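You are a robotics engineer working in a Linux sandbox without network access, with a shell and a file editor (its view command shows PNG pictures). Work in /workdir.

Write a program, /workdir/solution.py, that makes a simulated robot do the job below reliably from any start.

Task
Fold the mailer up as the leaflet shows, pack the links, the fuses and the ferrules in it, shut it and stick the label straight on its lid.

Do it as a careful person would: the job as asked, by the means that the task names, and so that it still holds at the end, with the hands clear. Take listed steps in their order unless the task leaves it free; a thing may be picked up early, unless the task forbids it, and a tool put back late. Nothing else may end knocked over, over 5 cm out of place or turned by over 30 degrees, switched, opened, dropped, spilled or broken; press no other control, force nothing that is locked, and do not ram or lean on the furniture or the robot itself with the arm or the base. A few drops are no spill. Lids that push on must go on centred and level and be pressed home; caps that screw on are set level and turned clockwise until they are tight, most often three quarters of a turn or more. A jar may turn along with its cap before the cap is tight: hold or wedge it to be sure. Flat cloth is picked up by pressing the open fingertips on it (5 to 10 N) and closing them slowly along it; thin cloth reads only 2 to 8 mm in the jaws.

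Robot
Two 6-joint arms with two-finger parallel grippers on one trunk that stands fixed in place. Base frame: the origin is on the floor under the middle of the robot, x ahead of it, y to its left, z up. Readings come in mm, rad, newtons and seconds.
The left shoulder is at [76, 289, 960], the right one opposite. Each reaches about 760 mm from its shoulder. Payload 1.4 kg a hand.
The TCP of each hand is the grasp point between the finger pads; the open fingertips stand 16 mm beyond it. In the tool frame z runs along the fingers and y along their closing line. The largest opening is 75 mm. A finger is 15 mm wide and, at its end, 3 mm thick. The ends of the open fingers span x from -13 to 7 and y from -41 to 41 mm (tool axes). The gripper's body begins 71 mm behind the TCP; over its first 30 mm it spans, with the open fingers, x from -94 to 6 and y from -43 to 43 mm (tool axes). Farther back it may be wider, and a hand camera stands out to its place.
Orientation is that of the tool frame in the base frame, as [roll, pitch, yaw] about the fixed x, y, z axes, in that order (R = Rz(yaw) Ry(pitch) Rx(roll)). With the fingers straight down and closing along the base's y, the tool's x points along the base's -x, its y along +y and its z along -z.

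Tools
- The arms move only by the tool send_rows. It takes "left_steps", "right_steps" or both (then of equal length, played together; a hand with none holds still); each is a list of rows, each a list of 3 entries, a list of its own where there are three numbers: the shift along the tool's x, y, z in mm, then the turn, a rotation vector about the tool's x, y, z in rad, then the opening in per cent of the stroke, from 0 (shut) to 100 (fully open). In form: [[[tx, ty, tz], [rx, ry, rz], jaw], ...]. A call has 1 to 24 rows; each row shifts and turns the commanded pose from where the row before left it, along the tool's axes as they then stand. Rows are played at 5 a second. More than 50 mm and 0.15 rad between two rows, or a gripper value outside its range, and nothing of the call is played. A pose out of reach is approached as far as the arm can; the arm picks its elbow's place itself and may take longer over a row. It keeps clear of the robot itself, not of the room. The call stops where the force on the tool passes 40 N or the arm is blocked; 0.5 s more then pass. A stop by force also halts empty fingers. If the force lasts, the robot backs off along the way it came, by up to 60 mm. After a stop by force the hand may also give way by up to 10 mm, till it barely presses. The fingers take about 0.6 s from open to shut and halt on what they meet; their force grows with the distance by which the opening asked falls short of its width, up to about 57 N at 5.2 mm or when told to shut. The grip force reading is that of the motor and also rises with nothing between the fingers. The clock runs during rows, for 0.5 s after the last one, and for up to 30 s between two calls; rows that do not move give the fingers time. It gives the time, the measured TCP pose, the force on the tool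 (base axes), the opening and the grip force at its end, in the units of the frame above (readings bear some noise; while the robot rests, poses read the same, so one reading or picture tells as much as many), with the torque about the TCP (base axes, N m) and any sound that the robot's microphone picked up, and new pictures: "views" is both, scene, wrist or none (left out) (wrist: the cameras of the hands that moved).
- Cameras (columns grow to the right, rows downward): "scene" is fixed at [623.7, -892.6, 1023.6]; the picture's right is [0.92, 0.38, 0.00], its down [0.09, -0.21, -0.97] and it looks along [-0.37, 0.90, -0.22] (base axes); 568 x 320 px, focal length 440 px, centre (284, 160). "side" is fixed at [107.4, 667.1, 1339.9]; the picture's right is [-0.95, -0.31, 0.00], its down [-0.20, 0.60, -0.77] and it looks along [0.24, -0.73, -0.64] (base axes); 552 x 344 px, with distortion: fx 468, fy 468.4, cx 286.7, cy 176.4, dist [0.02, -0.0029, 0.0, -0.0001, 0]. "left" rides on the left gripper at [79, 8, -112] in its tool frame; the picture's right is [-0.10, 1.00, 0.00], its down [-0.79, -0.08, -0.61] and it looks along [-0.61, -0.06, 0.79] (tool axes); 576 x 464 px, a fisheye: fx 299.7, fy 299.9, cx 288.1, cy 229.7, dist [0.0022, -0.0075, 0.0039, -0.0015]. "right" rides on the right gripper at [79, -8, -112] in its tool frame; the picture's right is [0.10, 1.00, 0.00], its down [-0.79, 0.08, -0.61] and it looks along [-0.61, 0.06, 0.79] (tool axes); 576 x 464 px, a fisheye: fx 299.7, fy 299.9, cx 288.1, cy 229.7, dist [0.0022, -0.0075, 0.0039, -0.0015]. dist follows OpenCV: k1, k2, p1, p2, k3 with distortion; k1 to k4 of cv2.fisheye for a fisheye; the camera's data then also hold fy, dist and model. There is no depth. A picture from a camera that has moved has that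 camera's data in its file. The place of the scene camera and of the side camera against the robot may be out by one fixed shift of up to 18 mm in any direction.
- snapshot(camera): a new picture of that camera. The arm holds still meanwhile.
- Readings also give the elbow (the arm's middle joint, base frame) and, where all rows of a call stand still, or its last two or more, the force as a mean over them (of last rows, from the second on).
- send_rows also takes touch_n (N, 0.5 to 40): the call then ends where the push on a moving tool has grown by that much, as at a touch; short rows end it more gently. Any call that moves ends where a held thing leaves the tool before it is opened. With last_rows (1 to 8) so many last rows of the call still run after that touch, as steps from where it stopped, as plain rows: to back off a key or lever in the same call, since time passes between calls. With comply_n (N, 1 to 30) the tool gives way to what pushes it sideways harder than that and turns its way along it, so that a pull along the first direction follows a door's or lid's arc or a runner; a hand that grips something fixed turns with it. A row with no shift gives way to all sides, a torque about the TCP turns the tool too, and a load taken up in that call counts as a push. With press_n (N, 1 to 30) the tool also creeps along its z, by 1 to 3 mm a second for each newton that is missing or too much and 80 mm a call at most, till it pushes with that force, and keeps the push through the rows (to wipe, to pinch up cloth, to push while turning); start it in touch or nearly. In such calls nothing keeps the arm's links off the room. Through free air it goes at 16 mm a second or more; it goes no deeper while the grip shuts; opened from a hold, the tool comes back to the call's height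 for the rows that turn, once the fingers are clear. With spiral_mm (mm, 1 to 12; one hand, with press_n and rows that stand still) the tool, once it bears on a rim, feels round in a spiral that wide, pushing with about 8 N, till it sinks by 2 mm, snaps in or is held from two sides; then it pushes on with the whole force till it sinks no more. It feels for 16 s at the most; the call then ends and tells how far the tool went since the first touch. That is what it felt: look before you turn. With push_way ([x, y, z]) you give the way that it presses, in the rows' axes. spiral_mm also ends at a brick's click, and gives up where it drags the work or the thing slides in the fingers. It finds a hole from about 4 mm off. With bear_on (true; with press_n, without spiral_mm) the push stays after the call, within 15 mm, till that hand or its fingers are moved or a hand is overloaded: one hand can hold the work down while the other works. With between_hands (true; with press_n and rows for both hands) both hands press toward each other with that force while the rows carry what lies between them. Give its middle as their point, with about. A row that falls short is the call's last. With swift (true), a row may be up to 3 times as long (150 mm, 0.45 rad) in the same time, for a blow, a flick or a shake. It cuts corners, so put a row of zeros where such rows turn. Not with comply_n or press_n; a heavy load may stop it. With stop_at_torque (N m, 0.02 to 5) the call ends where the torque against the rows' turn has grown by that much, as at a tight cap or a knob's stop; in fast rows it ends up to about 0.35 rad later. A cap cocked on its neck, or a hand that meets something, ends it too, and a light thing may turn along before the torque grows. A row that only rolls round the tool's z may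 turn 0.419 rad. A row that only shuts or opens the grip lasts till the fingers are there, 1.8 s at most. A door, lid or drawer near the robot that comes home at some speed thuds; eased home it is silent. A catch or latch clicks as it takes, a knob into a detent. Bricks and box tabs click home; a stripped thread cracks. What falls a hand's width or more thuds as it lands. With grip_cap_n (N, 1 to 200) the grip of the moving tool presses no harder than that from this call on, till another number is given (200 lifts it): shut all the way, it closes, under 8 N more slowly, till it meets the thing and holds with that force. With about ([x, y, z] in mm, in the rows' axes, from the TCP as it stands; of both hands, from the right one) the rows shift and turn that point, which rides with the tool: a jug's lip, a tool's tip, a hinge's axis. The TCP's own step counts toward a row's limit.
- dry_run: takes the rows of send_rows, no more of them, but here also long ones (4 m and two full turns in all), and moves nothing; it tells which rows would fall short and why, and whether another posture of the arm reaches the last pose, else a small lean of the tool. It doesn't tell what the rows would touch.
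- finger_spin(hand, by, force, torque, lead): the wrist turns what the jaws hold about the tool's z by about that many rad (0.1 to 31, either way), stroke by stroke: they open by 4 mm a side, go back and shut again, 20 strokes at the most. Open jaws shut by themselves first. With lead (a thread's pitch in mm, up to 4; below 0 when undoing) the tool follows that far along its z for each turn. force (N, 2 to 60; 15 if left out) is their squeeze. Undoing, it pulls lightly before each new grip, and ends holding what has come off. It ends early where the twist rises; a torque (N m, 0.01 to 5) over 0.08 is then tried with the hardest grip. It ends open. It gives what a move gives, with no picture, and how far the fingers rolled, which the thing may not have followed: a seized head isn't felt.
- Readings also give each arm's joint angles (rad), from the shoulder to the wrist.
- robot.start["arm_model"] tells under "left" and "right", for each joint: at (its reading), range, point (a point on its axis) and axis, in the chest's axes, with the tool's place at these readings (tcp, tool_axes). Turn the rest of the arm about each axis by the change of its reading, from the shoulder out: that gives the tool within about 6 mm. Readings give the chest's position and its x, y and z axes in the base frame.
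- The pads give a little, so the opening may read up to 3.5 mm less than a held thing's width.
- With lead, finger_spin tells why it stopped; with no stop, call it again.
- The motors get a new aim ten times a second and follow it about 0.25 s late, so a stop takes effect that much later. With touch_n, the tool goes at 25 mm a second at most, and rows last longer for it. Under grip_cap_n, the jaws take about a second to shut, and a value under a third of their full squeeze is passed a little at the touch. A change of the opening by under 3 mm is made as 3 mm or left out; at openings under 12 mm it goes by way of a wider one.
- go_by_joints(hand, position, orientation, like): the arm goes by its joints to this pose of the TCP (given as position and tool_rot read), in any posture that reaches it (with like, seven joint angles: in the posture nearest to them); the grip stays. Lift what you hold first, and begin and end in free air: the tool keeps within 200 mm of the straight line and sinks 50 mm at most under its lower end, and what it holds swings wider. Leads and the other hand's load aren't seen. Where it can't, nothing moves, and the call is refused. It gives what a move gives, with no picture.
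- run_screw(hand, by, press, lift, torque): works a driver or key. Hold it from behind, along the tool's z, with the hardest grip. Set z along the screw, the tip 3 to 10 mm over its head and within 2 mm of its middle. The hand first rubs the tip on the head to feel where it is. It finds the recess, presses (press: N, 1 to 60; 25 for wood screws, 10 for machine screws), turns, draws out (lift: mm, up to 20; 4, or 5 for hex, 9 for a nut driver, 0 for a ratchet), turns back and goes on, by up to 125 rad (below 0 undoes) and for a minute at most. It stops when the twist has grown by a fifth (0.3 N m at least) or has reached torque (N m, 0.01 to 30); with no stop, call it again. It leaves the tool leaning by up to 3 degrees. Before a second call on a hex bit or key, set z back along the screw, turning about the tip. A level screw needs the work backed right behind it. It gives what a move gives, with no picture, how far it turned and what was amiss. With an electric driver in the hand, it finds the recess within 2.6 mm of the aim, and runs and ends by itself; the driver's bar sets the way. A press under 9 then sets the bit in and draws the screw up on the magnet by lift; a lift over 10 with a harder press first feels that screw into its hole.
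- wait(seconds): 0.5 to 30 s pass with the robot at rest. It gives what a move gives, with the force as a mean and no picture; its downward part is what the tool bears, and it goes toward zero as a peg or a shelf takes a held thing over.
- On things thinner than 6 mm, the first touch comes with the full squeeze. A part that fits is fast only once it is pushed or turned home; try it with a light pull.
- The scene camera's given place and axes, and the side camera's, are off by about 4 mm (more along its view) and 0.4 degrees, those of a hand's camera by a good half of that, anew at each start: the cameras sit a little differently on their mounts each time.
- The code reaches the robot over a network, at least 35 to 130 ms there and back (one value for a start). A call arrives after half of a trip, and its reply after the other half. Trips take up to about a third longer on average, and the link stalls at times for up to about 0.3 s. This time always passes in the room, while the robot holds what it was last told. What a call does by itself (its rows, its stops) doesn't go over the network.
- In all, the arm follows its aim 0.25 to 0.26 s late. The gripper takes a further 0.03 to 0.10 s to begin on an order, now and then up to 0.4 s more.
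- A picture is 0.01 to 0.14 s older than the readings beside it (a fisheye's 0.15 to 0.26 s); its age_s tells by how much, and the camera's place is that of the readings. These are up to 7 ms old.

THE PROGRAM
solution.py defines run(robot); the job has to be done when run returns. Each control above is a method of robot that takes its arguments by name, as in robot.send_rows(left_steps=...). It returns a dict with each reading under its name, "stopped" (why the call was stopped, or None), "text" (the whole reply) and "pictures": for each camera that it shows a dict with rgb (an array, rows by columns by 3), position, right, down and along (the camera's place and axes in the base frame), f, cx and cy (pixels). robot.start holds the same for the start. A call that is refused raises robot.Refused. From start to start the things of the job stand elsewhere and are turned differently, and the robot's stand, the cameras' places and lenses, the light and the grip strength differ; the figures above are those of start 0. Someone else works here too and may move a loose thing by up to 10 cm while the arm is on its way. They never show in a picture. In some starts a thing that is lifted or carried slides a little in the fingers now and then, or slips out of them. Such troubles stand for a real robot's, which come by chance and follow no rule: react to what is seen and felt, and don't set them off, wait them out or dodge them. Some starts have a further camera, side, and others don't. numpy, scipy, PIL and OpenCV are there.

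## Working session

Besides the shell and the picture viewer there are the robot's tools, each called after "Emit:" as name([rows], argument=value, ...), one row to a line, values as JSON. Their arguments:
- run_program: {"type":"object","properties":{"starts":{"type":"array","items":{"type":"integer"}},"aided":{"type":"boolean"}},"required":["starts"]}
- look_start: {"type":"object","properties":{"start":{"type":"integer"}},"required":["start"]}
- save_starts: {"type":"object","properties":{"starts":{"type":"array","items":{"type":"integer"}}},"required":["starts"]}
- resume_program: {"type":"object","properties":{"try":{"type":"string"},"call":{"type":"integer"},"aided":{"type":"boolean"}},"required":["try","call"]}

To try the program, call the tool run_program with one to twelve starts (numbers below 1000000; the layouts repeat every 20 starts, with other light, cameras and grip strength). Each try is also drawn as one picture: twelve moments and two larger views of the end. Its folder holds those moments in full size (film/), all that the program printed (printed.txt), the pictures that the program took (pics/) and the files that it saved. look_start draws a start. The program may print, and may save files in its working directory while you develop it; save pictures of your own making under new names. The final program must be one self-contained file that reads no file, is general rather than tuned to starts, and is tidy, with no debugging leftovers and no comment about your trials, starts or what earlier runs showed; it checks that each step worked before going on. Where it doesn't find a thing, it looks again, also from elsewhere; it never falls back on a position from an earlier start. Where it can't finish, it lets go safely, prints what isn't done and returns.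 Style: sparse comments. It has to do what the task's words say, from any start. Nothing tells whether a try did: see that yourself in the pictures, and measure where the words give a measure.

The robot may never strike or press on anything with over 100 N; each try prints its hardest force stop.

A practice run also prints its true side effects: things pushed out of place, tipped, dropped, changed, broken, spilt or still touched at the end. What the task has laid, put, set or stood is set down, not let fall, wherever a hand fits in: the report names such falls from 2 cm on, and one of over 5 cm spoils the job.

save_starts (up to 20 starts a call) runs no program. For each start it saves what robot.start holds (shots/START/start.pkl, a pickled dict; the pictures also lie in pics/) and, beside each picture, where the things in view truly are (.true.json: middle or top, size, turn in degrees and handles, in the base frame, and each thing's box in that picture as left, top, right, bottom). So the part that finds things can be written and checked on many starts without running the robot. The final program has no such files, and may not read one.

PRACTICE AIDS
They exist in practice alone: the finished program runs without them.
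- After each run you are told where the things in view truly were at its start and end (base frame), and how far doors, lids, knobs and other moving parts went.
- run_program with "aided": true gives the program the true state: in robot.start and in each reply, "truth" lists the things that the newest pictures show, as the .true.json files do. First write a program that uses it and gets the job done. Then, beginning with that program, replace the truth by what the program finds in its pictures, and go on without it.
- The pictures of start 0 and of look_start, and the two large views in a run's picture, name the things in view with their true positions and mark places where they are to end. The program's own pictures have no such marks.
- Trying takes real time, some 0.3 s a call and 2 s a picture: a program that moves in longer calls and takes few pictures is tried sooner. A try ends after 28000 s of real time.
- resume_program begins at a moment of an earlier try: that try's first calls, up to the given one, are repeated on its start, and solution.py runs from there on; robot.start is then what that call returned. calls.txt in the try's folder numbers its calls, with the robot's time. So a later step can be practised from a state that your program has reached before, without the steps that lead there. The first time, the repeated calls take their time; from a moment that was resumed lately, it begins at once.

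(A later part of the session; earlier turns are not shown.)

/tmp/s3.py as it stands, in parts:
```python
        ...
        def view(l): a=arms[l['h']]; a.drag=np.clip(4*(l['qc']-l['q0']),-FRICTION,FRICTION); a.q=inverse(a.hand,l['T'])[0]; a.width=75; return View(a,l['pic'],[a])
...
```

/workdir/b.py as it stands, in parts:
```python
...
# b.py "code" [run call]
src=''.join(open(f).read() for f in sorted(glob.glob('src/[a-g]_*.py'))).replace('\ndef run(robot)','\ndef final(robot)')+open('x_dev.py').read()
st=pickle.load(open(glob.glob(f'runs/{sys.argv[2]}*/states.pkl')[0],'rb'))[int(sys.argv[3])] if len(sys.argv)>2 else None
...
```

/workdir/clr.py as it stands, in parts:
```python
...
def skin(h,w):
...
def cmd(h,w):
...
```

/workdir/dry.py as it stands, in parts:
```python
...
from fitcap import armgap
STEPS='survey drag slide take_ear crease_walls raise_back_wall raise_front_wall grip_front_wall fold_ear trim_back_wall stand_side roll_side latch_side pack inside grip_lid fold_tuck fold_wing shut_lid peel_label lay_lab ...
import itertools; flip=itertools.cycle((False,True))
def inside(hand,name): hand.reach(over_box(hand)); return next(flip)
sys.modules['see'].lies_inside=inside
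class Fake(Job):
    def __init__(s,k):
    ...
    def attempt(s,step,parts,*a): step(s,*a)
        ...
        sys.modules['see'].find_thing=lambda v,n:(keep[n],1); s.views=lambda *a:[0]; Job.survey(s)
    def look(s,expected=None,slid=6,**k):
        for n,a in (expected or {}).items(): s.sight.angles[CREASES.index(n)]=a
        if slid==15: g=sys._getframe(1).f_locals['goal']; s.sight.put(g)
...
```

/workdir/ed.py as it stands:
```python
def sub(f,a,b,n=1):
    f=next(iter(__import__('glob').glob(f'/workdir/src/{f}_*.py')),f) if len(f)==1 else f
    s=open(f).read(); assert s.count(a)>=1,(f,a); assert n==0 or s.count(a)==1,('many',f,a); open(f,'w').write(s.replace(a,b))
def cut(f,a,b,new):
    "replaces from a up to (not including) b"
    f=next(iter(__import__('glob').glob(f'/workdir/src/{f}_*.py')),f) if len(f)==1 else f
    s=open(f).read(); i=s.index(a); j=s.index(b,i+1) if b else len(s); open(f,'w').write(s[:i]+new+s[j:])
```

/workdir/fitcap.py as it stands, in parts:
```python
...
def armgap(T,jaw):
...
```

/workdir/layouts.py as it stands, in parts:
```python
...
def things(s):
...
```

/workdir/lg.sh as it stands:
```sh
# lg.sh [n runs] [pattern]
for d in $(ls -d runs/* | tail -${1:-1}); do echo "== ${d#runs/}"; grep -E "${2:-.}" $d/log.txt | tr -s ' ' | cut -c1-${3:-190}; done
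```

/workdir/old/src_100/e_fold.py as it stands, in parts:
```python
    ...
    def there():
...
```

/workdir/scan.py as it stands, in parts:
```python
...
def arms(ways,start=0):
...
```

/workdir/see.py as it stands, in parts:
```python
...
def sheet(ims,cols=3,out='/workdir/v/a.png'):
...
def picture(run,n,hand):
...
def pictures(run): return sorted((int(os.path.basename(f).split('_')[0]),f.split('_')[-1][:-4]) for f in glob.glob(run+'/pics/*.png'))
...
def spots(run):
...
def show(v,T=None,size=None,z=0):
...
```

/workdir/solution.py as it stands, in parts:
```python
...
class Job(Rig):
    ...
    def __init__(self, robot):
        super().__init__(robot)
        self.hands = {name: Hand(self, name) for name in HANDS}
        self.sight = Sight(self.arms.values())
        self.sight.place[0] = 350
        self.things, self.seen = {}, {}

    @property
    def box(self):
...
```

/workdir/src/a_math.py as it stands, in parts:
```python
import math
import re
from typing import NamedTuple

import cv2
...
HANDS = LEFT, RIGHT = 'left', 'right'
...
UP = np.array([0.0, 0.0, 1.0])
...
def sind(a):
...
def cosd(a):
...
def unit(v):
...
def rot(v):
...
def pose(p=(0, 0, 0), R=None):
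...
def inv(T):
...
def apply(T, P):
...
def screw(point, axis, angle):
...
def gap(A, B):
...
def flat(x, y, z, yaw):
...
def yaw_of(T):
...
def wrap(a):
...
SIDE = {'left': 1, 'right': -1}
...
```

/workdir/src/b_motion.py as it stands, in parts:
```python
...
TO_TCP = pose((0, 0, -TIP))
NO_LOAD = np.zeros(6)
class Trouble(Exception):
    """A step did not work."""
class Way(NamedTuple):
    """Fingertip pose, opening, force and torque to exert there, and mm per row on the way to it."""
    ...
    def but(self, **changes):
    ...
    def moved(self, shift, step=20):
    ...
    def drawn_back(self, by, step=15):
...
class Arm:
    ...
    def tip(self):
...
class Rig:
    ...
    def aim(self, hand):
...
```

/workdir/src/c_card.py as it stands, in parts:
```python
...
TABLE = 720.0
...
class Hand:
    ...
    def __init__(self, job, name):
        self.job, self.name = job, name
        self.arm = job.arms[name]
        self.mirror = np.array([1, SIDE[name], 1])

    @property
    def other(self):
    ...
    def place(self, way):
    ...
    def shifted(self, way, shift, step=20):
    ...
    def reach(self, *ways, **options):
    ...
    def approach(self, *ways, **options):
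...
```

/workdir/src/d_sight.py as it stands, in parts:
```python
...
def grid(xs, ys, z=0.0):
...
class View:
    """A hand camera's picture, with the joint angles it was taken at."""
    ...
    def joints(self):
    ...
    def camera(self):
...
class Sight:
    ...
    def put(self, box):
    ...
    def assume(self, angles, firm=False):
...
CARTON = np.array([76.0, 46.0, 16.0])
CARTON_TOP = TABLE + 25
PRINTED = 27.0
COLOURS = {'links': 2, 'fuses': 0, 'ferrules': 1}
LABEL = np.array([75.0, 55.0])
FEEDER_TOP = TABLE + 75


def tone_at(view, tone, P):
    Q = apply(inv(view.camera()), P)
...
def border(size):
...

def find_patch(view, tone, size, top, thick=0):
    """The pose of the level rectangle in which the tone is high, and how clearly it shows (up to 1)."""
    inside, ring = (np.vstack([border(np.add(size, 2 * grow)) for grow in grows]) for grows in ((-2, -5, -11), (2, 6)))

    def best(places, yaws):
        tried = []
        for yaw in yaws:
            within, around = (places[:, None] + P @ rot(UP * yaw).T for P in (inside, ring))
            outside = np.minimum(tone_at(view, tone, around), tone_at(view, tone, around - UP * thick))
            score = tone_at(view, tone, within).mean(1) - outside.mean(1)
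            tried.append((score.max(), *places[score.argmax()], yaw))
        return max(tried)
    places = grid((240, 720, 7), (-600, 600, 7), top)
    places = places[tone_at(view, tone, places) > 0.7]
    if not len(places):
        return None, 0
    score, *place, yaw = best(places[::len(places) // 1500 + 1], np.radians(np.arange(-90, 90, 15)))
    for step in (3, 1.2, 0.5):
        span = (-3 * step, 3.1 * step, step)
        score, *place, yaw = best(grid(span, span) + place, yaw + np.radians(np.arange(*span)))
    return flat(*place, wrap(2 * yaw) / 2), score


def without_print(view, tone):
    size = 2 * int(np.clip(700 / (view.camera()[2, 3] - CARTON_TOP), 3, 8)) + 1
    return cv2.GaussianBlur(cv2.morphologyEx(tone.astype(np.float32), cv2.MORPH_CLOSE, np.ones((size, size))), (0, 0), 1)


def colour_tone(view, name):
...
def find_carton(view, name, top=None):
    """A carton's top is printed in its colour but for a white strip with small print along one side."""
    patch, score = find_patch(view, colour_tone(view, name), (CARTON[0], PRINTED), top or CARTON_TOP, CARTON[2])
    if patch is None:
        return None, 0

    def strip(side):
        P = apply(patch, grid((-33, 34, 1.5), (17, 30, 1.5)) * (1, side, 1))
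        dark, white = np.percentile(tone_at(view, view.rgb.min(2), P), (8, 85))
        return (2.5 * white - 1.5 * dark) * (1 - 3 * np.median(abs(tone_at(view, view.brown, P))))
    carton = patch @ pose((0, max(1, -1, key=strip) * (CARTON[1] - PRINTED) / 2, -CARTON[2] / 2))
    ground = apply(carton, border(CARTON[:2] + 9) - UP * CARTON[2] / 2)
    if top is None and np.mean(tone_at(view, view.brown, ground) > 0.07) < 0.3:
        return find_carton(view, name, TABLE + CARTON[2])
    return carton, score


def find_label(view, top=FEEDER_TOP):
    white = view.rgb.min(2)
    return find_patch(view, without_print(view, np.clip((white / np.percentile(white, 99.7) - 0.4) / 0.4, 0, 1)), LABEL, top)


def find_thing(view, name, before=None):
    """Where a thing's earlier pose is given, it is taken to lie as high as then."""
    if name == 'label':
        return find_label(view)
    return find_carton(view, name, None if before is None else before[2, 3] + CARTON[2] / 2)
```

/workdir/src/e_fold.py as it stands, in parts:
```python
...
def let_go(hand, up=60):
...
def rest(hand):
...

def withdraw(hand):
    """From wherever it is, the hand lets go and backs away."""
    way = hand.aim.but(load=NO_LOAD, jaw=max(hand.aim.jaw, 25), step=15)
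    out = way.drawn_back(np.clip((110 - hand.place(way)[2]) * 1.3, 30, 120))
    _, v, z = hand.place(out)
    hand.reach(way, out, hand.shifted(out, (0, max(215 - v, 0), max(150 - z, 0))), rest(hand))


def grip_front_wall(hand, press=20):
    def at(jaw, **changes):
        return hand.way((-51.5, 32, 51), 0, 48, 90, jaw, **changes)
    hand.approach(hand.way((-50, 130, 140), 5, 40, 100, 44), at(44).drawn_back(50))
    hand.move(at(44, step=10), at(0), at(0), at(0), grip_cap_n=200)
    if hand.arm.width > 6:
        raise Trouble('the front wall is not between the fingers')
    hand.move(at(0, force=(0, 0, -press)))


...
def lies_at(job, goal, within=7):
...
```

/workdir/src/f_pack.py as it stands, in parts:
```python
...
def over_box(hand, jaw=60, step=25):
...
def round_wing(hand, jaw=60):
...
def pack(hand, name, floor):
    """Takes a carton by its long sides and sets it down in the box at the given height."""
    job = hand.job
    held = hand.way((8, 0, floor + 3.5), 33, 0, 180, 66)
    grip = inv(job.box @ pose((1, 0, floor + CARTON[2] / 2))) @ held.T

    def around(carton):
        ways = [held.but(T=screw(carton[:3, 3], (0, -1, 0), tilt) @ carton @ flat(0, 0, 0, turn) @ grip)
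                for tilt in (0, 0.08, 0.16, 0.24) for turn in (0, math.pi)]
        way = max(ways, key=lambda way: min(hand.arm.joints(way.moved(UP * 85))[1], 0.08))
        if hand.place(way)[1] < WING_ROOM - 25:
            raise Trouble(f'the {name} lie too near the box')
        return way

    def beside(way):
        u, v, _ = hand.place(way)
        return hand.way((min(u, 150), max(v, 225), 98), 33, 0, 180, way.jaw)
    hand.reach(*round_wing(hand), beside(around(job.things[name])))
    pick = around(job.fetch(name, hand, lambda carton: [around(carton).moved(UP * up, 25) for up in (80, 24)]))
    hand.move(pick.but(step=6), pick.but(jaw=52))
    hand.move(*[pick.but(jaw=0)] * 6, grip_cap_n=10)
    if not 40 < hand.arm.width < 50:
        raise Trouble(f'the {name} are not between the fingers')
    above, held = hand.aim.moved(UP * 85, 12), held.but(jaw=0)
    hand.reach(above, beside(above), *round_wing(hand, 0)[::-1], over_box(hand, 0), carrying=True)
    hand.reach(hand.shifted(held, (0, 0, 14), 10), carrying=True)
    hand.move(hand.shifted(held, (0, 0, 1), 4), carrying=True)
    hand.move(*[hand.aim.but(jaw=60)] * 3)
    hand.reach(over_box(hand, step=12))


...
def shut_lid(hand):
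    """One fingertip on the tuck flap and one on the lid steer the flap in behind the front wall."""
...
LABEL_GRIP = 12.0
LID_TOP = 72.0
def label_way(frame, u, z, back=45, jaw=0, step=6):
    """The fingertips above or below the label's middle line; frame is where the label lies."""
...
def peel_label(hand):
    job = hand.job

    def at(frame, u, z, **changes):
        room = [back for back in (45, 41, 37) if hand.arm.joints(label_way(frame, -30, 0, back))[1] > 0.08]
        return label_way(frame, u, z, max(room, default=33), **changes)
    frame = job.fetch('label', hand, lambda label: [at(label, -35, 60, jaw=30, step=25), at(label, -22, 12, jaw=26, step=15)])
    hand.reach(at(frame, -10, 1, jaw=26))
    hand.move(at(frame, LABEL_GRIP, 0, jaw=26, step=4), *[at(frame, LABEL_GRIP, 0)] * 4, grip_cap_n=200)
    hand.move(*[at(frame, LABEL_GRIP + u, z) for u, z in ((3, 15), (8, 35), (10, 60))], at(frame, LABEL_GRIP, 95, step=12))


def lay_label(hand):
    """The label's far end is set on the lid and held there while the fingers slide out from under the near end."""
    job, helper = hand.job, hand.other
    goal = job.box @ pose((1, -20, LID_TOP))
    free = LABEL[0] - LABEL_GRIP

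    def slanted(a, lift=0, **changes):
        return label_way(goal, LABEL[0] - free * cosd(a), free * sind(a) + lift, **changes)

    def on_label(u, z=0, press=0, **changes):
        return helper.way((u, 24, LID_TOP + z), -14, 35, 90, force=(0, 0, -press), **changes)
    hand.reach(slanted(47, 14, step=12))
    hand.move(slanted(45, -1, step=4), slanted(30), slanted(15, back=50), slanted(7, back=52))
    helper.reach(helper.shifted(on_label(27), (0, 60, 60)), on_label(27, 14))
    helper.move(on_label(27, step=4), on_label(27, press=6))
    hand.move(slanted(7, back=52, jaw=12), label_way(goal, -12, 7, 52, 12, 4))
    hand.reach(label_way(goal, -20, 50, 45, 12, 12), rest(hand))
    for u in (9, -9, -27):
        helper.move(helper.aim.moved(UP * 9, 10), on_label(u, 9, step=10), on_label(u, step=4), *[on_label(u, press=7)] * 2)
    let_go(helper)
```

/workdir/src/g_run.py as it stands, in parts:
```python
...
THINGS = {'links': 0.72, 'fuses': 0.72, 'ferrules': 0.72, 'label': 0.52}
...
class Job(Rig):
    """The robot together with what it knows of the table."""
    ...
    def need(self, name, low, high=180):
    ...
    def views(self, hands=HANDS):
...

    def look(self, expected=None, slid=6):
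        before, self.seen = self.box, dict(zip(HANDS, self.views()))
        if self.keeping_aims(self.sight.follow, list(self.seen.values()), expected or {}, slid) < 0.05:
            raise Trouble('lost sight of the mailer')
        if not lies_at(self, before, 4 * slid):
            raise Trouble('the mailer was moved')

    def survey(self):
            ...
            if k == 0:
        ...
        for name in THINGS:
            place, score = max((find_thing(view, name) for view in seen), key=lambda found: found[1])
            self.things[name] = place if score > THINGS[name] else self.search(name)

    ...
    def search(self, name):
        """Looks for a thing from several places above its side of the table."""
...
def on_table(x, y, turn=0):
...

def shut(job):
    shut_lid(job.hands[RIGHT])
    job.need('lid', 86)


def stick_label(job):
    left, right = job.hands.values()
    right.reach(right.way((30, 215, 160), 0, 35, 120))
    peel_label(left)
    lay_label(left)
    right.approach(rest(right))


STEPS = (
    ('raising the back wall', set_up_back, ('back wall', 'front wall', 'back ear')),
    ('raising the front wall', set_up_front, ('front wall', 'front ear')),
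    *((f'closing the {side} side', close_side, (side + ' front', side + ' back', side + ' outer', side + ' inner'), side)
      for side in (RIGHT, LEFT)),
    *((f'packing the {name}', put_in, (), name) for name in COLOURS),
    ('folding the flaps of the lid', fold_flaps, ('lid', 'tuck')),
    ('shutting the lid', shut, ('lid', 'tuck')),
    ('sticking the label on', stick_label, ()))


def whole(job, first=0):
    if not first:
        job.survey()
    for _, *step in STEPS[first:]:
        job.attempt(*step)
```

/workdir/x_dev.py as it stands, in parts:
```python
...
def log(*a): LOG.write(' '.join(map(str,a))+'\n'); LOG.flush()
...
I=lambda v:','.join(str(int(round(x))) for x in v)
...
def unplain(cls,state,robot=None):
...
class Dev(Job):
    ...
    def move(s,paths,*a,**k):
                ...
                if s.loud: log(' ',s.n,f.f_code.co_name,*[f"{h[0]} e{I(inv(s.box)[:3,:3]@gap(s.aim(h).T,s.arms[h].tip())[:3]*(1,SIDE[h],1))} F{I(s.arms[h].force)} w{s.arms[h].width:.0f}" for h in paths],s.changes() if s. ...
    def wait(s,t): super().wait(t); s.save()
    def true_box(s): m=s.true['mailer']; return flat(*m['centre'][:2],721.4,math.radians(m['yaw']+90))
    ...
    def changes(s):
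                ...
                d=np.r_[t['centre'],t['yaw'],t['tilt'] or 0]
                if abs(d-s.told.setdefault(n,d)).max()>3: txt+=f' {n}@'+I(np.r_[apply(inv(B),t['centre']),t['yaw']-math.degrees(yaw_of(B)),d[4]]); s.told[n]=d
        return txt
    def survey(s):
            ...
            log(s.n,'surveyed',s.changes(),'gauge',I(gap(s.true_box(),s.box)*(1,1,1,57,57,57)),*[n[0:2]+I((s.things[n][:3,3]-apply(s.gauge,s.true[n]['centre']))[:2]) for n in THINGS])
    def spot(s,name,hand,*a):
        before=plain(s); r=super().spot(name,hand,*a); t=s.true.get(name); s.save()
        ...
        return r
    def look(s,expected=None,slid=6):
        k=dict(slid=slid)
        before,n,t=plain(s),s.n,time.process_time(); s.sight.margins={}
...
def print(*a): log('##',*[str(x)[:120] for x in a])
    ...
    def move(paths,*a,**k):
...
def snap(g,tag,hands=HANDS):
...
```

View /workdir/v/a.png

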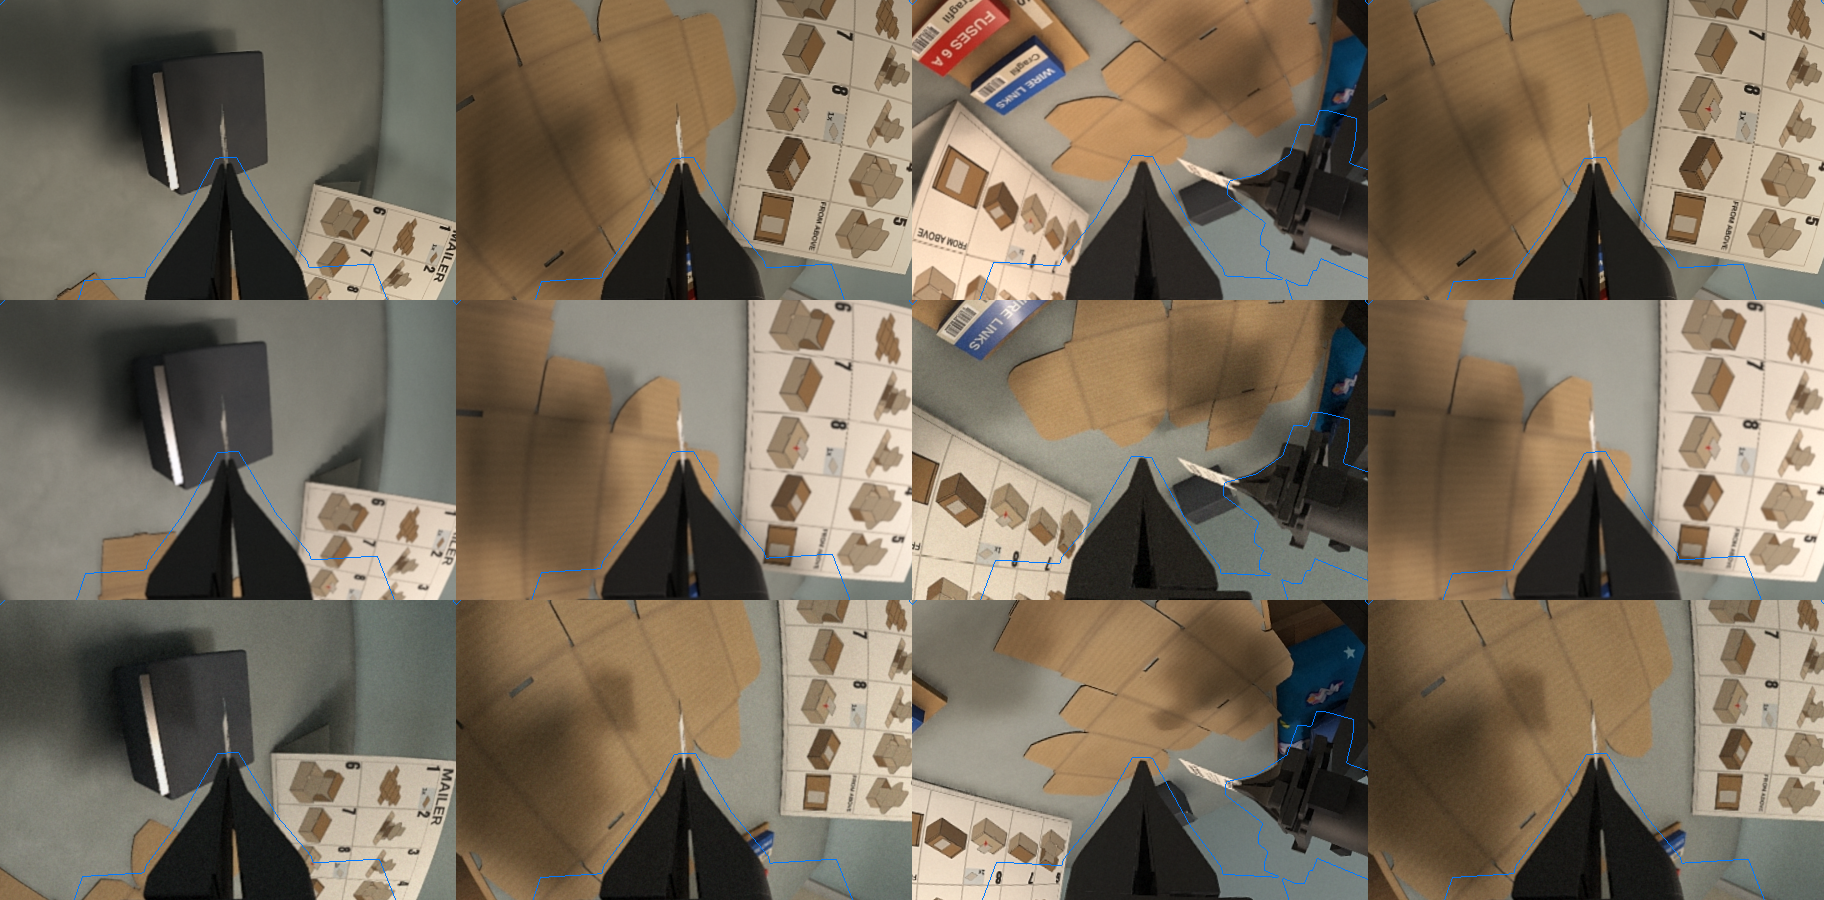

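```bash
cd /workdir && cp -r src old/src_110 && cat > t.py <<'E'
from ed import *
cut('d',"def find_patch(","def without_print",'''def find_patch(view, tone, size, plane, places, thick=0, turn=90):
    """The pose of the rectangle in the plane in which the tone is high, and how clearly it shows (up to 1)."""
    inside, ring = (np.vstack([border(np.add(size, 2 * grow)) for grow in grows]) for grows in ((-2, -5, -11), (2, 6)))

    def at(P):
        return tone_at(view, tone, apply(plane, P))

    def best(places, yaws):
        tried = []
        for yaw in yaws:
            within, around = (places[:, None] + P @ rot(UP * yaw).T for P in (inside, ring))
            score = at(within).mean(1) - np.minimum(at(around), at(around - UP * thick)).mean(1)
            tried.append((score.max(), *places[score.argmax()], yaw))
        return max(tried)
    places = places[at(places) > 0.7]
    if not len(places):
        return None, 0
    score, *place, yaw = best(places[::len(places) // 1500 + 1], np.radians(np.arange(-turn, turn, 15)))
    for step in (3, 1.2, 0.5):
        span = (-3 * step, 3.1 * step, step)
        score, *place, yaw = best(grid(span, span) + place, yaw + np.radians(np.arange(*span)))
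    return plane @ flat(*place, wrap(2 * yaw) / 2), score


''')
sub('d',"FEEDER_TOP = TABLE + 75\n","FEEDER_TOP = TABLE + 75\nANYWHERE = grid((240, 720, 7), (-600, 600, 7))\nNEARBY = grid((-42, 43, 6), (-42, 43, 6))\n")
sub('d',"""    patch, score = find_patch(view, colour_tone(view, name), (CARTON[0], PRINTED), top or CARTON_TOP, CARTON[2])""",
"""    plane = pose(UP * (top or CARTON_TOP))
    patch, score = find_patch(view, colour_tone(view, name), (CARTON[0], PRINTED), plane, ANYWHERE, CARTON[2])""")
cut('d',"def find_label(","def find_thing",'''def find_label(view, near=None):
    """Looks on the feeder's level, or near a given pose and in its plane."""
    white = view.rgb.min(2)
    if near is None:
        where, dull, bright = (pose(UP * FEEDER_TOP), ANYWHERE), 0.4 * np.percentile(white, 99.7), 0.8 * np.percentile(white, 99.7)
    else:
        where, seen = (near, NEARBY, 0, 45), tone_at(view, white, apply(near, NEARBY * (0.6, 0.4, 0)))
        dull, bright = np.percentile(seen, 85) * np.array([0.6, 0.85])
    return find_patch(view, without_print(view, np.clip((white - dull) / (bright - dull), 0, 1)), LABEL, *where)


''')
cut('f',"def lay_label(",None,'''def slanted(goal, a, lift=0):
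    """The label tipped up round its far edge."""
    return goal @ pose(UP * lift) @ screw(np.r_[LABEL[0] / 2, 0, 0], (0, 1, 0), math.radians(a))


def label_goal(job):
    return job.box @ pose((-3, -20, LID_TOP))


def watch(hand):
    return hand.way((62, 80, 150), 0, 8, 78, 75)


def label_in_hand(hand):
    """The other hand looks how the label sits in the fingers; None where it is not there."""
    job, watcher = hand.job, hand.other
    job.move({hand.name: [label_way(slanted(label_goal(job), 47, 25), LABEL_GRIP, 0, 92, step=14)], watcher.name: [watch(watcher)]}, free=True)
    job.look(strict=False)
    usual = hand.arm.tip() @ inv(label_way(np.eye(4), LABEL_GRIP, 0, 90).T)
    label, score = find_label(job.seen[watcher.name], usual)
    return inv(usual) @ label if score > 0.4 else None


def lay_label(hand, slipped):
    """The label's far end is set on the lid and held there while the fingers slide out from under the near end."""
    job, helper = hand.job, hand.other
    goal = label_goal(job)

    def at(a, lift=0, back=45, **changes):
        return label_way(slanted(goal, a, lift) @ inv(slipped), LABEL_GRIP, 0, back + a, **changes)

    def on_label(u, z=0, press=0, **changes):
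        return helper.way((u, 24, LID_TOP + z), -14, 35, 90, force=(0, 0, -press), **changes)
    waiting = helper.shifted(on_label(27), (0, 60, 60))
    job.move({hand.name: [at(47, 14, step=12)], helper.name: [waiting]}, free=True)
    hand.move(at(45, -1, step=4), at(30), at(15, back=50), at(7, back=52))
    helper.reach(on_label(27, 14))
    helper.move(on_label(27, step=4), on_label(27, press=6))
    hand.keeps, opened = False, at(7, back=52, jaw=12)
    hand.move(opened, hand.shifted(opened, (-25, 0, 0), 4))
    hand.reach(hand.shifted(opened, (-33, 0, 43), 12), rest(hand))
    for u in (9, -9, -27):
        helper.move(helper.aim.moved(UP * 9, 10), on_label(u, 9, step=10), on_label(u, step=4), *[on_label(u, press=7)] * 2)
    let_go(helper)


def label_on_lid(hand):
    """How far askew the label lies on the lid; None where it is not there."""
    job = hand.job
    hand.approach(watch(hand))
    label, score = find_label(job.seen[hand.name], label_goal(job))
    return math.degrees(gap(job.box, label)[5]) if score > 0.4 else None
''')
sub('f',"""    hand.move(*[at(frame, LABEL_GRIP + u, z)""","""    hand.keeps = True
    hand.move(*[at(frame, LABEL_GRIP + u, z)""")
sub('c',"        self.mirror = np.array([1, SIDE[name], 1])\n","        self.mirror = np.array([1, SIDE[name], 1])\n        self.keeps = False\n")
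cut('e',"def withdraw(","def grip_front_wall",'''def withdraw(hand):
    """From wherever it is, the hand sets down a carton, lets go and backs away."""
    if hand.aim.jaw == 0 and hand.arm.width > 30:
        with suppress(Trouble):
            hand.move(hand.aim.moved(UP * (5 - hand.place(hand.aim)[2]), 5), touch_n=8)
    way = hand.aim.but(load=NO_LOAD, jaw=0 if hand.keeps else min(max(hand.aim.jaw, hand.arm.width + 20), 75), step=15)
    out = way.drawn_back(np.clip((110 - hand.place(way)[2]) * 1.3, 30, 120))
    _, v, z = hand.place(out)
    hand.reach(way, out, hand.shifted(out, (0, max(215 - v, 0), max(150 - z, 0))), rest(hand))


''')
sub('a',"import re\n","import re\nfrom contextlib import suppress\n")
sub('g',"def look(self, expected=None, slid=6):","def look(self, expected=None, slid=6, strict=True):")
sub('g',"if not lies_at(self, before, 4 * slid):","if strict and not lies_at(self, before, 4 * slid):")
sub('x_dev.py',"def look(s,expected=None,slid=6):\n        k=dict(slid=slid)","def look(s,expected=None,slid=6,**k):\n        k['slid']=slid")
cut('f',"    held = hand.way((8, 0, floor","    def around(",'''
    def held(up=0, jaw=0, step=25):
        return hand.way((8, 0, floor + 3.5 + up), 33, 0, 180, jaw, step=step)
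    grip = inv(job.box @ pose((1, 0, floor + CARTON[2] / 2))) @ held().T

''')
sub('f',"ways = [held.but(T=screw(carton[:3, 3], (0, -1, 0), tilt) @ carton @ flat(0, 0, 0, turn) @ grip)","ways = [Way(screw(carton[:3, 3], (0, -1, 0), tilt) @ carton @ flat(0, 0, 0, turn) @ grip, 66)")
cut('f',"    above, held = ","    hand.move(*[hand.aim.but(jaw=60)]",'''    above = hand.aim.moved(UP * 85, 12)
    hand.reach(above, beside(above), *round_wing(hand, 0)[::-1], over_box(hand, 0), carrying=True)
    job.look(strict=False)
    hand.reach(over_box(hand, 0), held(14, step=10), carrying=True)
    hand.move(held(1, step=4), carrying=True)
''')
cut('g',"def shut(job)",None,'''def shut(job):
    shut_lid(job.hands[RIGHT])
    job.need('lid', 84)
    job.need('tuck flap', 80)
    job.sight.assume({'lid': 91, 'tuck flap': 88}, True)


def stick_label(job):
    left, right = job.hands.values()
    right.reach(rest(right))
    if not left.keeps and label_on_lid(right) is None:
        peel_label(left)
    if left.keeps:
        slipped = label_in_hand(left)
        if slipped is None:
            left.keeps = False
            raise Trouble('the label is not in the fingers')
        lay_label(left, slipped)
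    askew = label_on_lid(right)
    right.reach(rest(right))
    if askew is None:
        raise Trouble('the label is not on the lid')
    print(f'The label lies {abs(askew):.0f} degrees off square.')


STEPS = (
    ('raising the back wall', set_up_back, ('back wall', 'front wall', 'back ear')),
    ('raising the front wall', set_up_front, ('front wall', 'front ear')),
    *((f'closing the {side} side', close_side, (side + ' front', side + ' back', side + ' outer', side + ' inner'), side)
      for side in (RIGHT, LEFT)),
    *((f'packing the {name}', put_in, (), name) for name in COLOURS),
    ('folding the flaps of the lid', fold_flaps, ('lid', 'tuck')),
    ('shutting the lid', shut, ('lid', 'tuck')),
    ('sticking the label on', stick_label, ()))


def run(robot):
    job, to_do = Job(robot), list(STEPS)
    try:
        job.survey()
        while to_do:
            job.attempt(*to_do[0][1:])
            to_do.pop(0)
        print('The mailer is folded, packed, shut and labelled.')
    except (Trouble, robot.Refused, ValueError) as trouble:
        print(f'Gave up: {trouble}. Not done:', ', '.join(step[0] for step in to_do))
        for hand in job.hands.values():
            hand.keeps = False
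            with suppress(Trouble, robot.Refused):
                withdraw(hand)
''')
open('x_dev.py','a').write('''def whole(job, first=0):
    if not first: job.survey()
    for _, *step in STEPS[first:]: job.attempt(*step)
if 'lay_label' in globals():
    _lay=lay_label
    def lay_label(hand,slipped):
        g=hand.job
        if not hasattr(g,'n'): return _lay(hand,slipped)
        log(' slipped',I(gap(np.eye(4),slipped)[[0,1,5]]*(1,1,57.3)))
        if g.true: snap(g,'hover',[RIGHT]); g.film='wrist'; g.loud=1
        _lay(hand,slipped); g.film=None; g.loud=0
''')
sub('x_dev.py',"if abs(d-s.told.setdefault(n,d)).max()>3: txt+=f' {n}@'+I(np.r_[apply(inv(B),t['centre']),t['yaw']-math.degrees(yaw_of(B)),d[4]]); s.told[n]=d",
"rel=np.r_[apply(inv(B),t['centre']),t['yaw']-math.degrees(yaw_of(B)),d[4]]; s.told.setdefault(n+'r',rel)\n                if abs(d-s.told.setdefault(n,d)).max()>3 and abs(rel-s.told[n+'r']).max()>2: txt+=f' {n}@'+I(rel); s.told[n]=d; s.told[n+'r']=rel")
sub('dry.py',"sys.modules['see'].lies_inside=inside","sys.modules['see'].lies_inside=inside\nfl=itertools.cycle((0,1,1)); sys.modules['see'].find_label=lambda v,near:(near,next(fl)); sys.modules['see'].print=lambda *a:0")
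sub('dry.py',"    def wait(s,t)","    seen={LEFT:0,RIGHT:0}\n    def wait(s,t)")
sub('dry.py',"peel_label lay_label'","peel_label lay_label label_in_hand label_on_lid'")
E
./r t.py && python3 dry.py 0 2 9 15 17 | grep -E "label|pack|seconds"; cat > t.py <<'E'
import subprocess
code='''g.survey(); real=g.box; g.sight.put(on_table(385,0)); g.look=lambda **k:setattr(g,'seen',dict(zip(HANDS,g.views()))); R.reach(rest(R)); L.reach(rest(L))
peel_label(L); s=label_in_hand(L); log(s is not None and I(gap(np.eye(4),s)[[0,1,5]]*(1,1,57.3))); snap(g,'hover',[RIGHT])'''
subprocess.run(['python3','b.py',code])
E
./r t.py
```

```text
seconds 669.8
label_in_hand arms 5 -15@15 -14@9 -12@17 -11@2 -9@0
lay_label arms 5 -9@0 -9@2 -9@9 -9@15 -9@17
```

```bash
cd /workdir && cat > t.py <<'E'
from dry import *
g=Fake(0); g.sight.put(on_table(378,-12)); L,R=g.hands.values()
lw=label_way(slanted(label_goal(g),47,25),LABEL_GRIP,0,92); N=lw.T@inv(label_way(np.eye(4),LABEL_GRIP,0,90).T)
out=[]
for u in (40,62,85,105):
 for v in (90,110,130,150):
  for z in (130,150,180):
   for back in (-15,0):
    for o in (8,20,32):
     for cam in (60,75,90):
      w=R.way((u,v,z),back,o,cam,75); q,mg=R.arm.joints(w)
      if mg<0.1: continue
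      d=armgap({LEFT:clr.cmd(LEFT,lw),RIGHT:clr.cmd(RIGHT,w)},{LEFT:0,RIGHT:75})[0]-10
      if d<15: continue
      C=w.T@TO_TCP@R.arm.mount; ray=N[:3,3]-C[:3,3]; P=apply(inv(C),N[:3,3]); px=np.degrees(np.arctan2(P[:2],P[2]))
      Q,rad,_=clr.skin(RIGHT,w); leaf=((598-Q[:,0])*cosd(29)+(Q[:,2]-720)*sind(29)-rad).min()
      if px[1]<-8 and norm(px)<42 and leaf>20: out.append((round(-unit(ray)@N[:3,2],2),round(norm(ray)),(u,v,z,back,o,cam),round(d),I(px),round(mg,2),round(leaf)))
out.sort(key=lambda r:-r[0]/r[1])
for r in out[:8]: print(*r)
E
./r t.py
```

```text
0.67 253 (62, 90, 180, -15, 32, 60) 24 2,-9 0.24 173
0.65 262 (85, 90, 180, -15, 32, 75) 41 10,-9 0.11 164
0.61 252 (62, 90, 180, -15, 32, 75) 21 5,-10 0.2 184
0.61 260 (105, 90, 180, 0, 32, 90) 40 21,-8 0.47 152
0.6 259 (40, 110, 180, -15, 32, 60) 15 -4,-9 0.21 192
0.57 253 (85, 90, 180, 0, 32, 90) 21 17,-9 0.53 170
0.56 249 (62, 90, 180, -15, 32, 90) 26 8,-11 0.16 173
0.52 265 (62, 110, 180, -15, 32, 90) 28 7,-9 0.15 171
```

```bash
cd /workdir && cat > t.py <<'E'
from ed import *
sub('f',"hand.way((62, 80, 150), 0, 8, 78, 75)","hand.way((95, 88, 175), -6, 31, 80, 75)")
cut('g',"    if not left.keeps and label_on_lid","    askew =","""    if not job.label_laid:
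        if not left.keeps:
            peel_label(left)
        slipped = label_in_hand(left)
        if slipped is None:
            left.keeps = False
            raise Trouble('the label is not in the fingers')
        lay_label(left, slipped)
""")
sub('g',"        self.things, self.seen = {}, {}\n","        self.things, self.seen = {}, {}\n        self.label_laid = False\n")
sub('f',"    hand.keeps, opened = False, at(7, back=52, jaw=12)\n","    hand.keeps, job.label_laid = False, True\n    opened = at(7, back=52, jaw=12)\n")
sub('dry.py',"fl=itertools.cycle((0,1,1))","fl=itertools.cycle((1,))")
sub('dry.py',"    seen={","    label_laid=False\n    seen={")
E
./r t.py && python3 dry.py 0 2 9 15 17 | grep -E "label|pack|seconds"; cat > t.py <<'E'
import subprocess
code='''g.survey(); real=g.box; g.sight.put(on_table(385,0)); g.look=lambda **k:setattr(g,'seen',dict(zip(HANDS,g.views()))); R.reach(rest(R)); L.reach(rest(L))
peel_label(L); s=label_in_hand(L); log(s is not None and I(gap(np.eye(4),s)[[0,1,5]]*(1,1,57.3))); del g.look; snap(g,'hover',[RIGHT])'''.replace('peel_label(L);','lk=g.look; del g.look; peel_label(L); g.look=lk; g.save=lambda:0;').replace('del g.look; snap','del g.look, g.save; snap').replace("g.look=lambda **k:setattr(g,'seen',dict(zip(HANDS,g.views()))); R.reach(rest(R)); L.reach(rest(L))","R.reach(rest(R)); L.reach(rest(L)); g.look=lambda **k:setattr(g,'seen',dict(zip(HANDS,g.views())))")
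subprocess.run(['python3','b.py',code])
E
./r t.py; tail -8 solution.py
```

```text
seconds 666.8
lay_label arms 5 -9@0 -9@2 -9@9 -9@15 -9@17
    try:
        g.survey(); real=g.box; g.sight.put(on_table(385,0)); R.reach(rest(R)); L.reach(rest(L)); g.look=lambda **k:setattr(g,'seen',dict(zip(HANDS,g.views())))
        lk=g.look; del g.look; peel_label(L); g.look=lk; g.save=lambda:0; s=label_in_hand(L); log(s is not None and I(gap(np.eye(4),s)[[0,1,5]]*(1,1,57.3))); del g.look, g.save; snap(g,'hover',[RIGHT])
        log(g.n,"END",g.clock)
    except Trouble as e: log(g.n,"TROUBLE",str(e)[:150])
    except Exception:
        import traceback; log(traceback.format_exc()[-700:])
    finally: g.dump()
```

```bash
cd /workdir && cp t.py mini.py && cat > t.py <<'E'
from ed import *
sub('f',"""    waiting = helper.shifted(on_label(27), (0, 60, 60))
    job.move({hand.name: [at(47, 14, step=12)], helper.name: [waiting]}, free=True)
""","""    hand.reach(at(47, 14, step=12))
""")
sub('f',"    helper.reach(on_label(27, 14))","    helper.reach(helper.shifted(on_label(27), (10, 60, 60)), on_label(27, 14))")
E
./r t.py && python3 dry.py 0 9 | grep -E "label|pack|seconds"; ./r mini.py
```

```text
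seconds 676.6
```

Emit:
run_program(starts=[24], aided=true)

```text
start 24: the program ran to its end; ended at 42 s after 27 calls; force stops 0; side effects: mb label is still touched; picture: runs/111_start24/film.png
truly, at the start (base frame, mm): mailer middle [412.0, 105.0, 721.0], turned -65.0 degrees; links middle [583.0, -169.0, 737.0], turned -5.0 degrees; mailer inside top [416.0, 107.0, 723.0], turned -65.0 degrees; fuses middle [576.0, -247.0, 737.0], turned -5.0 degrees; ferrules middle [569.0, -324.0, 737.0], turned -5.0 degrees; label middle [474.0, 366.0, 795.0], turned -89.0 degrees; mailer left front ear middle [291.0, 163.0, 721.0], turned to -0.0 degrees (shut 90.0, open 0.0); mailer left outer wall middle [362.0, 213.0, 721.0], turned to -0.0 degrees (shut 90.0, open 0.0); mailer front wall middle [333.0, 69.0, 721.0], turned to 0.0 degrees (shut 90.0, open 0.0); mailer left wall top middle [346.0, 249.0, 721.0], turned to -0.0 degrees (shut 90.0, open 0.0); mailer left inner wall middle [330.0, 283.0, 721.0], turned to -0.0 degrees (shut 90.0, open 0.0); mailer left back ear middle [447.0, 234.0, 721.0], turned to 0.0 degrees (shut 90.0, open 0.0); mailer back wall middle [491.0, 142.0, 721.0], turned to -0.0 degrees (shut 90.0, open 0.0); mailer right front ear middle [377.0, -24.0, 721.0], turned to -0.0 degrees (shut 90.0, open 0.0); mailer right outer wall middle [462.0, -3.0, 721.0], turned to -0.0 degrees (shut 90.0, open 0.0); mailer left lid wing middle [527.0, 266.0, 721.0], turned to 0.0 degrees (shut 90.0, open 0.0)
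truly, at the end (base frame, mm): mailer middle [412.0, 105.0, 721.0], turned -65.0 degrees; links middle [583.0, -169.0, 737.0], turned -5.0 degrees; mailer inside top [416.0, 107.0, 723.0], turned -65.0 degrees; fuses middle [576.0, -247.0, 737.0], turned -5.0 degrees; ferrules middle [569.0, -324.0, 737.0], turned -5.0 degrees; label middle [401.0, -14.0, 840.0], turned -89.0 degrees; mailer right front ear middle [377.0, -24.0, 721.0], turned to -0.0 degrees (shut 90.0, open 0.0); mailer right outer wall middle [462.0, -3.0, 721.0], turned to -0.0 degrees (shut 90.0, open 0.0); mailer front wall middle [333.0, 69.0, 721.0], turned to 0.0 degrees (shut 90.0, open 0.0); mailer right wall top middle [478.0, -38.0, 721.0], turned to -0.0 degrees (shut 90.0, open 0.0); mailer right inner wall middle [494.0, -73.0, 721.0], turned to -0.0 degrees (shut 90.0, open 0.0); mailer right back ear middle [533.0, 47.0, 721.0], turned to 0.0 degrees (shut 90.0, open 0.0); mailer left front ear middle [291.0, 163.0, 721.0], turned to -0.0 degrees (shut 90.0, open 0.0); mailer back wall middle [491.0, 142.0, 721.0], turned to -0.0 degrees (shut 90.0, open 0.0); spares board middle [568.0, -246.0, 724.0], turned -95.0 degrees; mailer left outer wall middle [362.0, 213.0, 721.0], turned to -0.0 degrees (shut 90.0, open 0.0)
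truly, parts that move: mailer left front ear turns from 90 (shut) to 0 (open) degrees: -0 at the start, -0 to -0 on the way, -0 at the end; mailer left outer wall turns from 90 (shut) to 0 (open) degrees: -0 at the start, -0 to -0 on the way, -0 at the end; mailer front wall turns from 90 (shut) to 0 (open) degrees: 0 at the start, 0 to 0 on the way, 0 at the end; mailer left wall top turns from 90 (shut) to 0 (open) degrees: -0 at the start, -0 to -0 on the way, -0 at the end; mailer left inner wall turns from 90 (shut) to 0 (open) degrees: -0 at the start, -0 to -0 on the way, -0 at the end; mailer left back ear turns from 90 (shut) to 0 (open) degrees: 0 at the start, 0 to 0 on the way, 0 at the end; mailer back wall turns from 90 (shut) to 0 (open) degrees: -0 at the start, -0 to -0 on the way, -0 at the end; mailer right front ear turns from 90 (shut) to 0 (open) degrees: -0 at the start, -0 to -0 on the way, -0 at the end
```

```bash
cd /workdir && ./lg.sh 1; cat > t.py <<'E'
from see import *
ims=[]
for rec,j,v in spots(sorted(glob.glob('runs/*'))[-1]):
    if rec['name']=='hover':
        usual=j.arms[LEFT].tip()@inv(label_way(np.eye(4),LABEL_GRIP,0,90).T); T,sc=find_label(v,usual); print(sc); ims.append(show(v,T,LABEL))
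sheet(ims,1)
E
./r t.py
```

```text
== 111_start24
12 surveyed box412,105,25,0 gauge -6,-2,0,0,0,-1 li-9,52 fu-6,46 fe-6,43 la0,3
14 peel_label l t=21
 16 spot label -10,2,0,1 
 18 spot label -12,0,0,-1 
13,5,3
 27 snap hover label-tip 15,4,-26 yaw -89.0 tilt 49 w0.2
27 END 41.3
0.62442285
```

View /workdir/v/a.png

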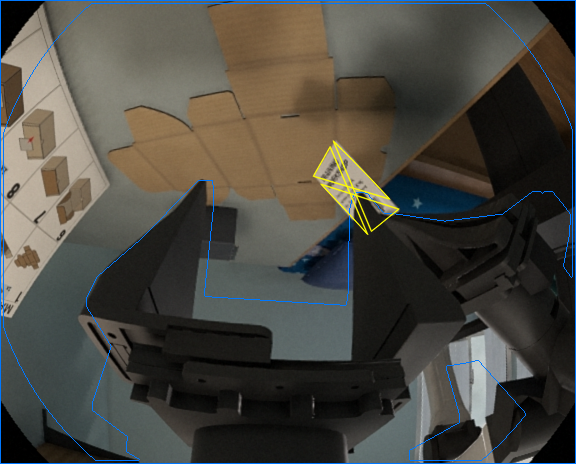

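```bash
cd /workdir && cat > t.py <<'E'
from ed import *
sub('f',"hand.way((95, 88, 175), -6, 31, 80, 75)","hand.way((95, 88, 175), -6, 31, 80)")
sub('f','"""The other hand looks how the label sits in the fingers; None where it is not there."""','"""The other hand looks by how much the label has turned in the fingers; None where it is not there."""')
sub('f',"    return inv(usual) @ label if score > 0.4 else None","    return yaw_of(inv(usual) @ label) if score > 0.4 else None")
sub('f',"def lay_label(hand, slipped):","def lay_label(hand, turned):")
sub('f',"    goal = label_goal(job)\n","    goal, undo = label_goal(job), flat(0, 0, 0, -turned * (abs(turned) > 0.08))\n")
sub('f',"@ inv(slipped), LABEL_GRIP","@ undo, LABEL_GRIP")
sub('g',"slipped","turned",0)
sub('x_dev.py',"log(' slipped',I(gap(np.eye(4),slipped)[[0,1,5]]*(1,1,57.3)))","log(' turned',round(slipped*57.3,1))")
E
./r t.py; cat > t.py <<'E'
from see import *
for run in ('111_start24','110_start69','106_start3'):
    run='runs/'+run; S=pickle.load(open(run+'/states.pkl','rb')); j=unplain(Dev,S[12 if 12 in S else 14]); T=j.true
    for n,h in [p for p in pictures(run) if p[0]>0 and p[1] in HANDS][:8]:
        v=View(j.arms[h],picture(run,n,h),[j.arms[h]]); s=''
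        for name in THINGS:
            pl,sc=find_thing(v,name)
            if sc>.45: ray=v.camera()[:3,3]-pl[:3,3]; s+=f" {name[:2]} {sc:.2f} el{ray[2]/norm(ray):.2f} {I(pl[:3,3]-T[name]['centre'])}"
        if s: print(n,h[0],s)
E
./r t.py
```

```text
2 l  li 0.85 el0.59 -4,-6,0 fu 0.85 el0.54 -6,-4,0 fe 0.83 el0.50 -6,-6,0 la 0.66 el0.67 -1,-1,0
3 r  fu 0.51 el0.57 -182,-364,0
6 l  li 0.80 el0.35 -24,3,0 fu 0.84 el0.32 -30,14,0 fe 0.91 el0.30 -28,42,0 la 0.56 el0.30 0,2,0
7 r  li 0.75 el0.44 -35,-6,0 fu 0.87 el0.41 -18,-8,0 fe 0.85 el0.39 -21,-9,0
10 r  li 0.94 el0.61 -16,-9,0 fu 0.93 el0.64 -20,-8,0 fe 0.84 el0.63 -18,12,0
13 l  li 0.92 el0.34 -21,47,0 fu 0.93 el0.29 -20,42,0 fe 0.89 el0.26 -19,40,0
14 r  li 0.76 el0.42 -356,185,0
2 l  li 0.82 el0.50 9,4,0 fu 0.81 el0.47 7,7,0 fe 0.79 el0.43 11,5,0
3 r  fe 0.78 el0.61 -13,6,0
6 l  li 0.86 el0.30 -9,38,0 fu 0.88 el0.28 -3,40,0 fe 0.92 el0.25 6,31,0 la 0.78 el0.35 -7,2,0
7 r  li 0.86 el0.38 -5,3,0 fu 0.86 el0.36 -10,8,0 fe 0.83 el0.35 -8,31,0 la 0.45 el0.22 15,16,0
9 l  la 0.81 el0.60 -2,6,0
10 r  li 0.91 el0.53 2,-1,0 fu 0.81 el0.53 4,22,0
13 l  li 0.94 el0.27 -2,48,0 fu 0.89 el0.24 0,35,0 fe 0.84 el0.21 -1,11,0
14 r  li 0.77 el0.47 -381,253,0
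2 l  li 0.87 el0.61 -5,-4,0 fu 0.86 el0.56 -8,-2,0 fe 0.84 el0.51 -8,-3,0 la 0.52 el0.52 328,-135,0
3 r  fe 0.81 el0.77 -12,2,0
6 l  li 0.80 el0.38 -20,8,0 fu 0.84 el0.34 -22,13,0 fe 0.81 el0.31 -18,27,0
7 r  li 0.71 el0.52 -5,1,-9 fu 0.91 el0.48 -4,-2,0 fe 0.89 el0.44 -3,-4,0
9 l  li 0.81 el0.39 -12,10,0 fu 0.88 el0.37 -13,41,0 fe 0.92 el0.32 -9,36,0
10 r  li 0.94 el0.70 -4,-1,0 fu 0.94 el0.75 -8,-1,0
13 l  li 0.93 el0.35 -9,37,0 fu 0.94 el0.30 -11,25,0 fe 0.93 el0.25 -14,2,0
14 r  li 0.91 el0.70 -3,3,0
```

```bash
cd /workdir && cat > t.py <<'E'
from ed import *
sub('d',"ANYWHERE = grid((240, 720, 7)","ANYWHERE = grid((275, 720, 7)")
cut('g',"            place, score = max((find_thing","    def spot(","""            found = [(score + unit(view.camera()[:3, 3] - place[:3, 3])[2] / 2, place)
                     for view in seen for place, score in [find_thing(view, name)] if score > THINGS[name]]
            self.things[name] = max(found, key=lambda pair: pair[0])[1] if found else self.search(name)

""")
E
./r t.py; python3 b.py "g.fix=0; whole(g)"
```

```text
(no output)
```

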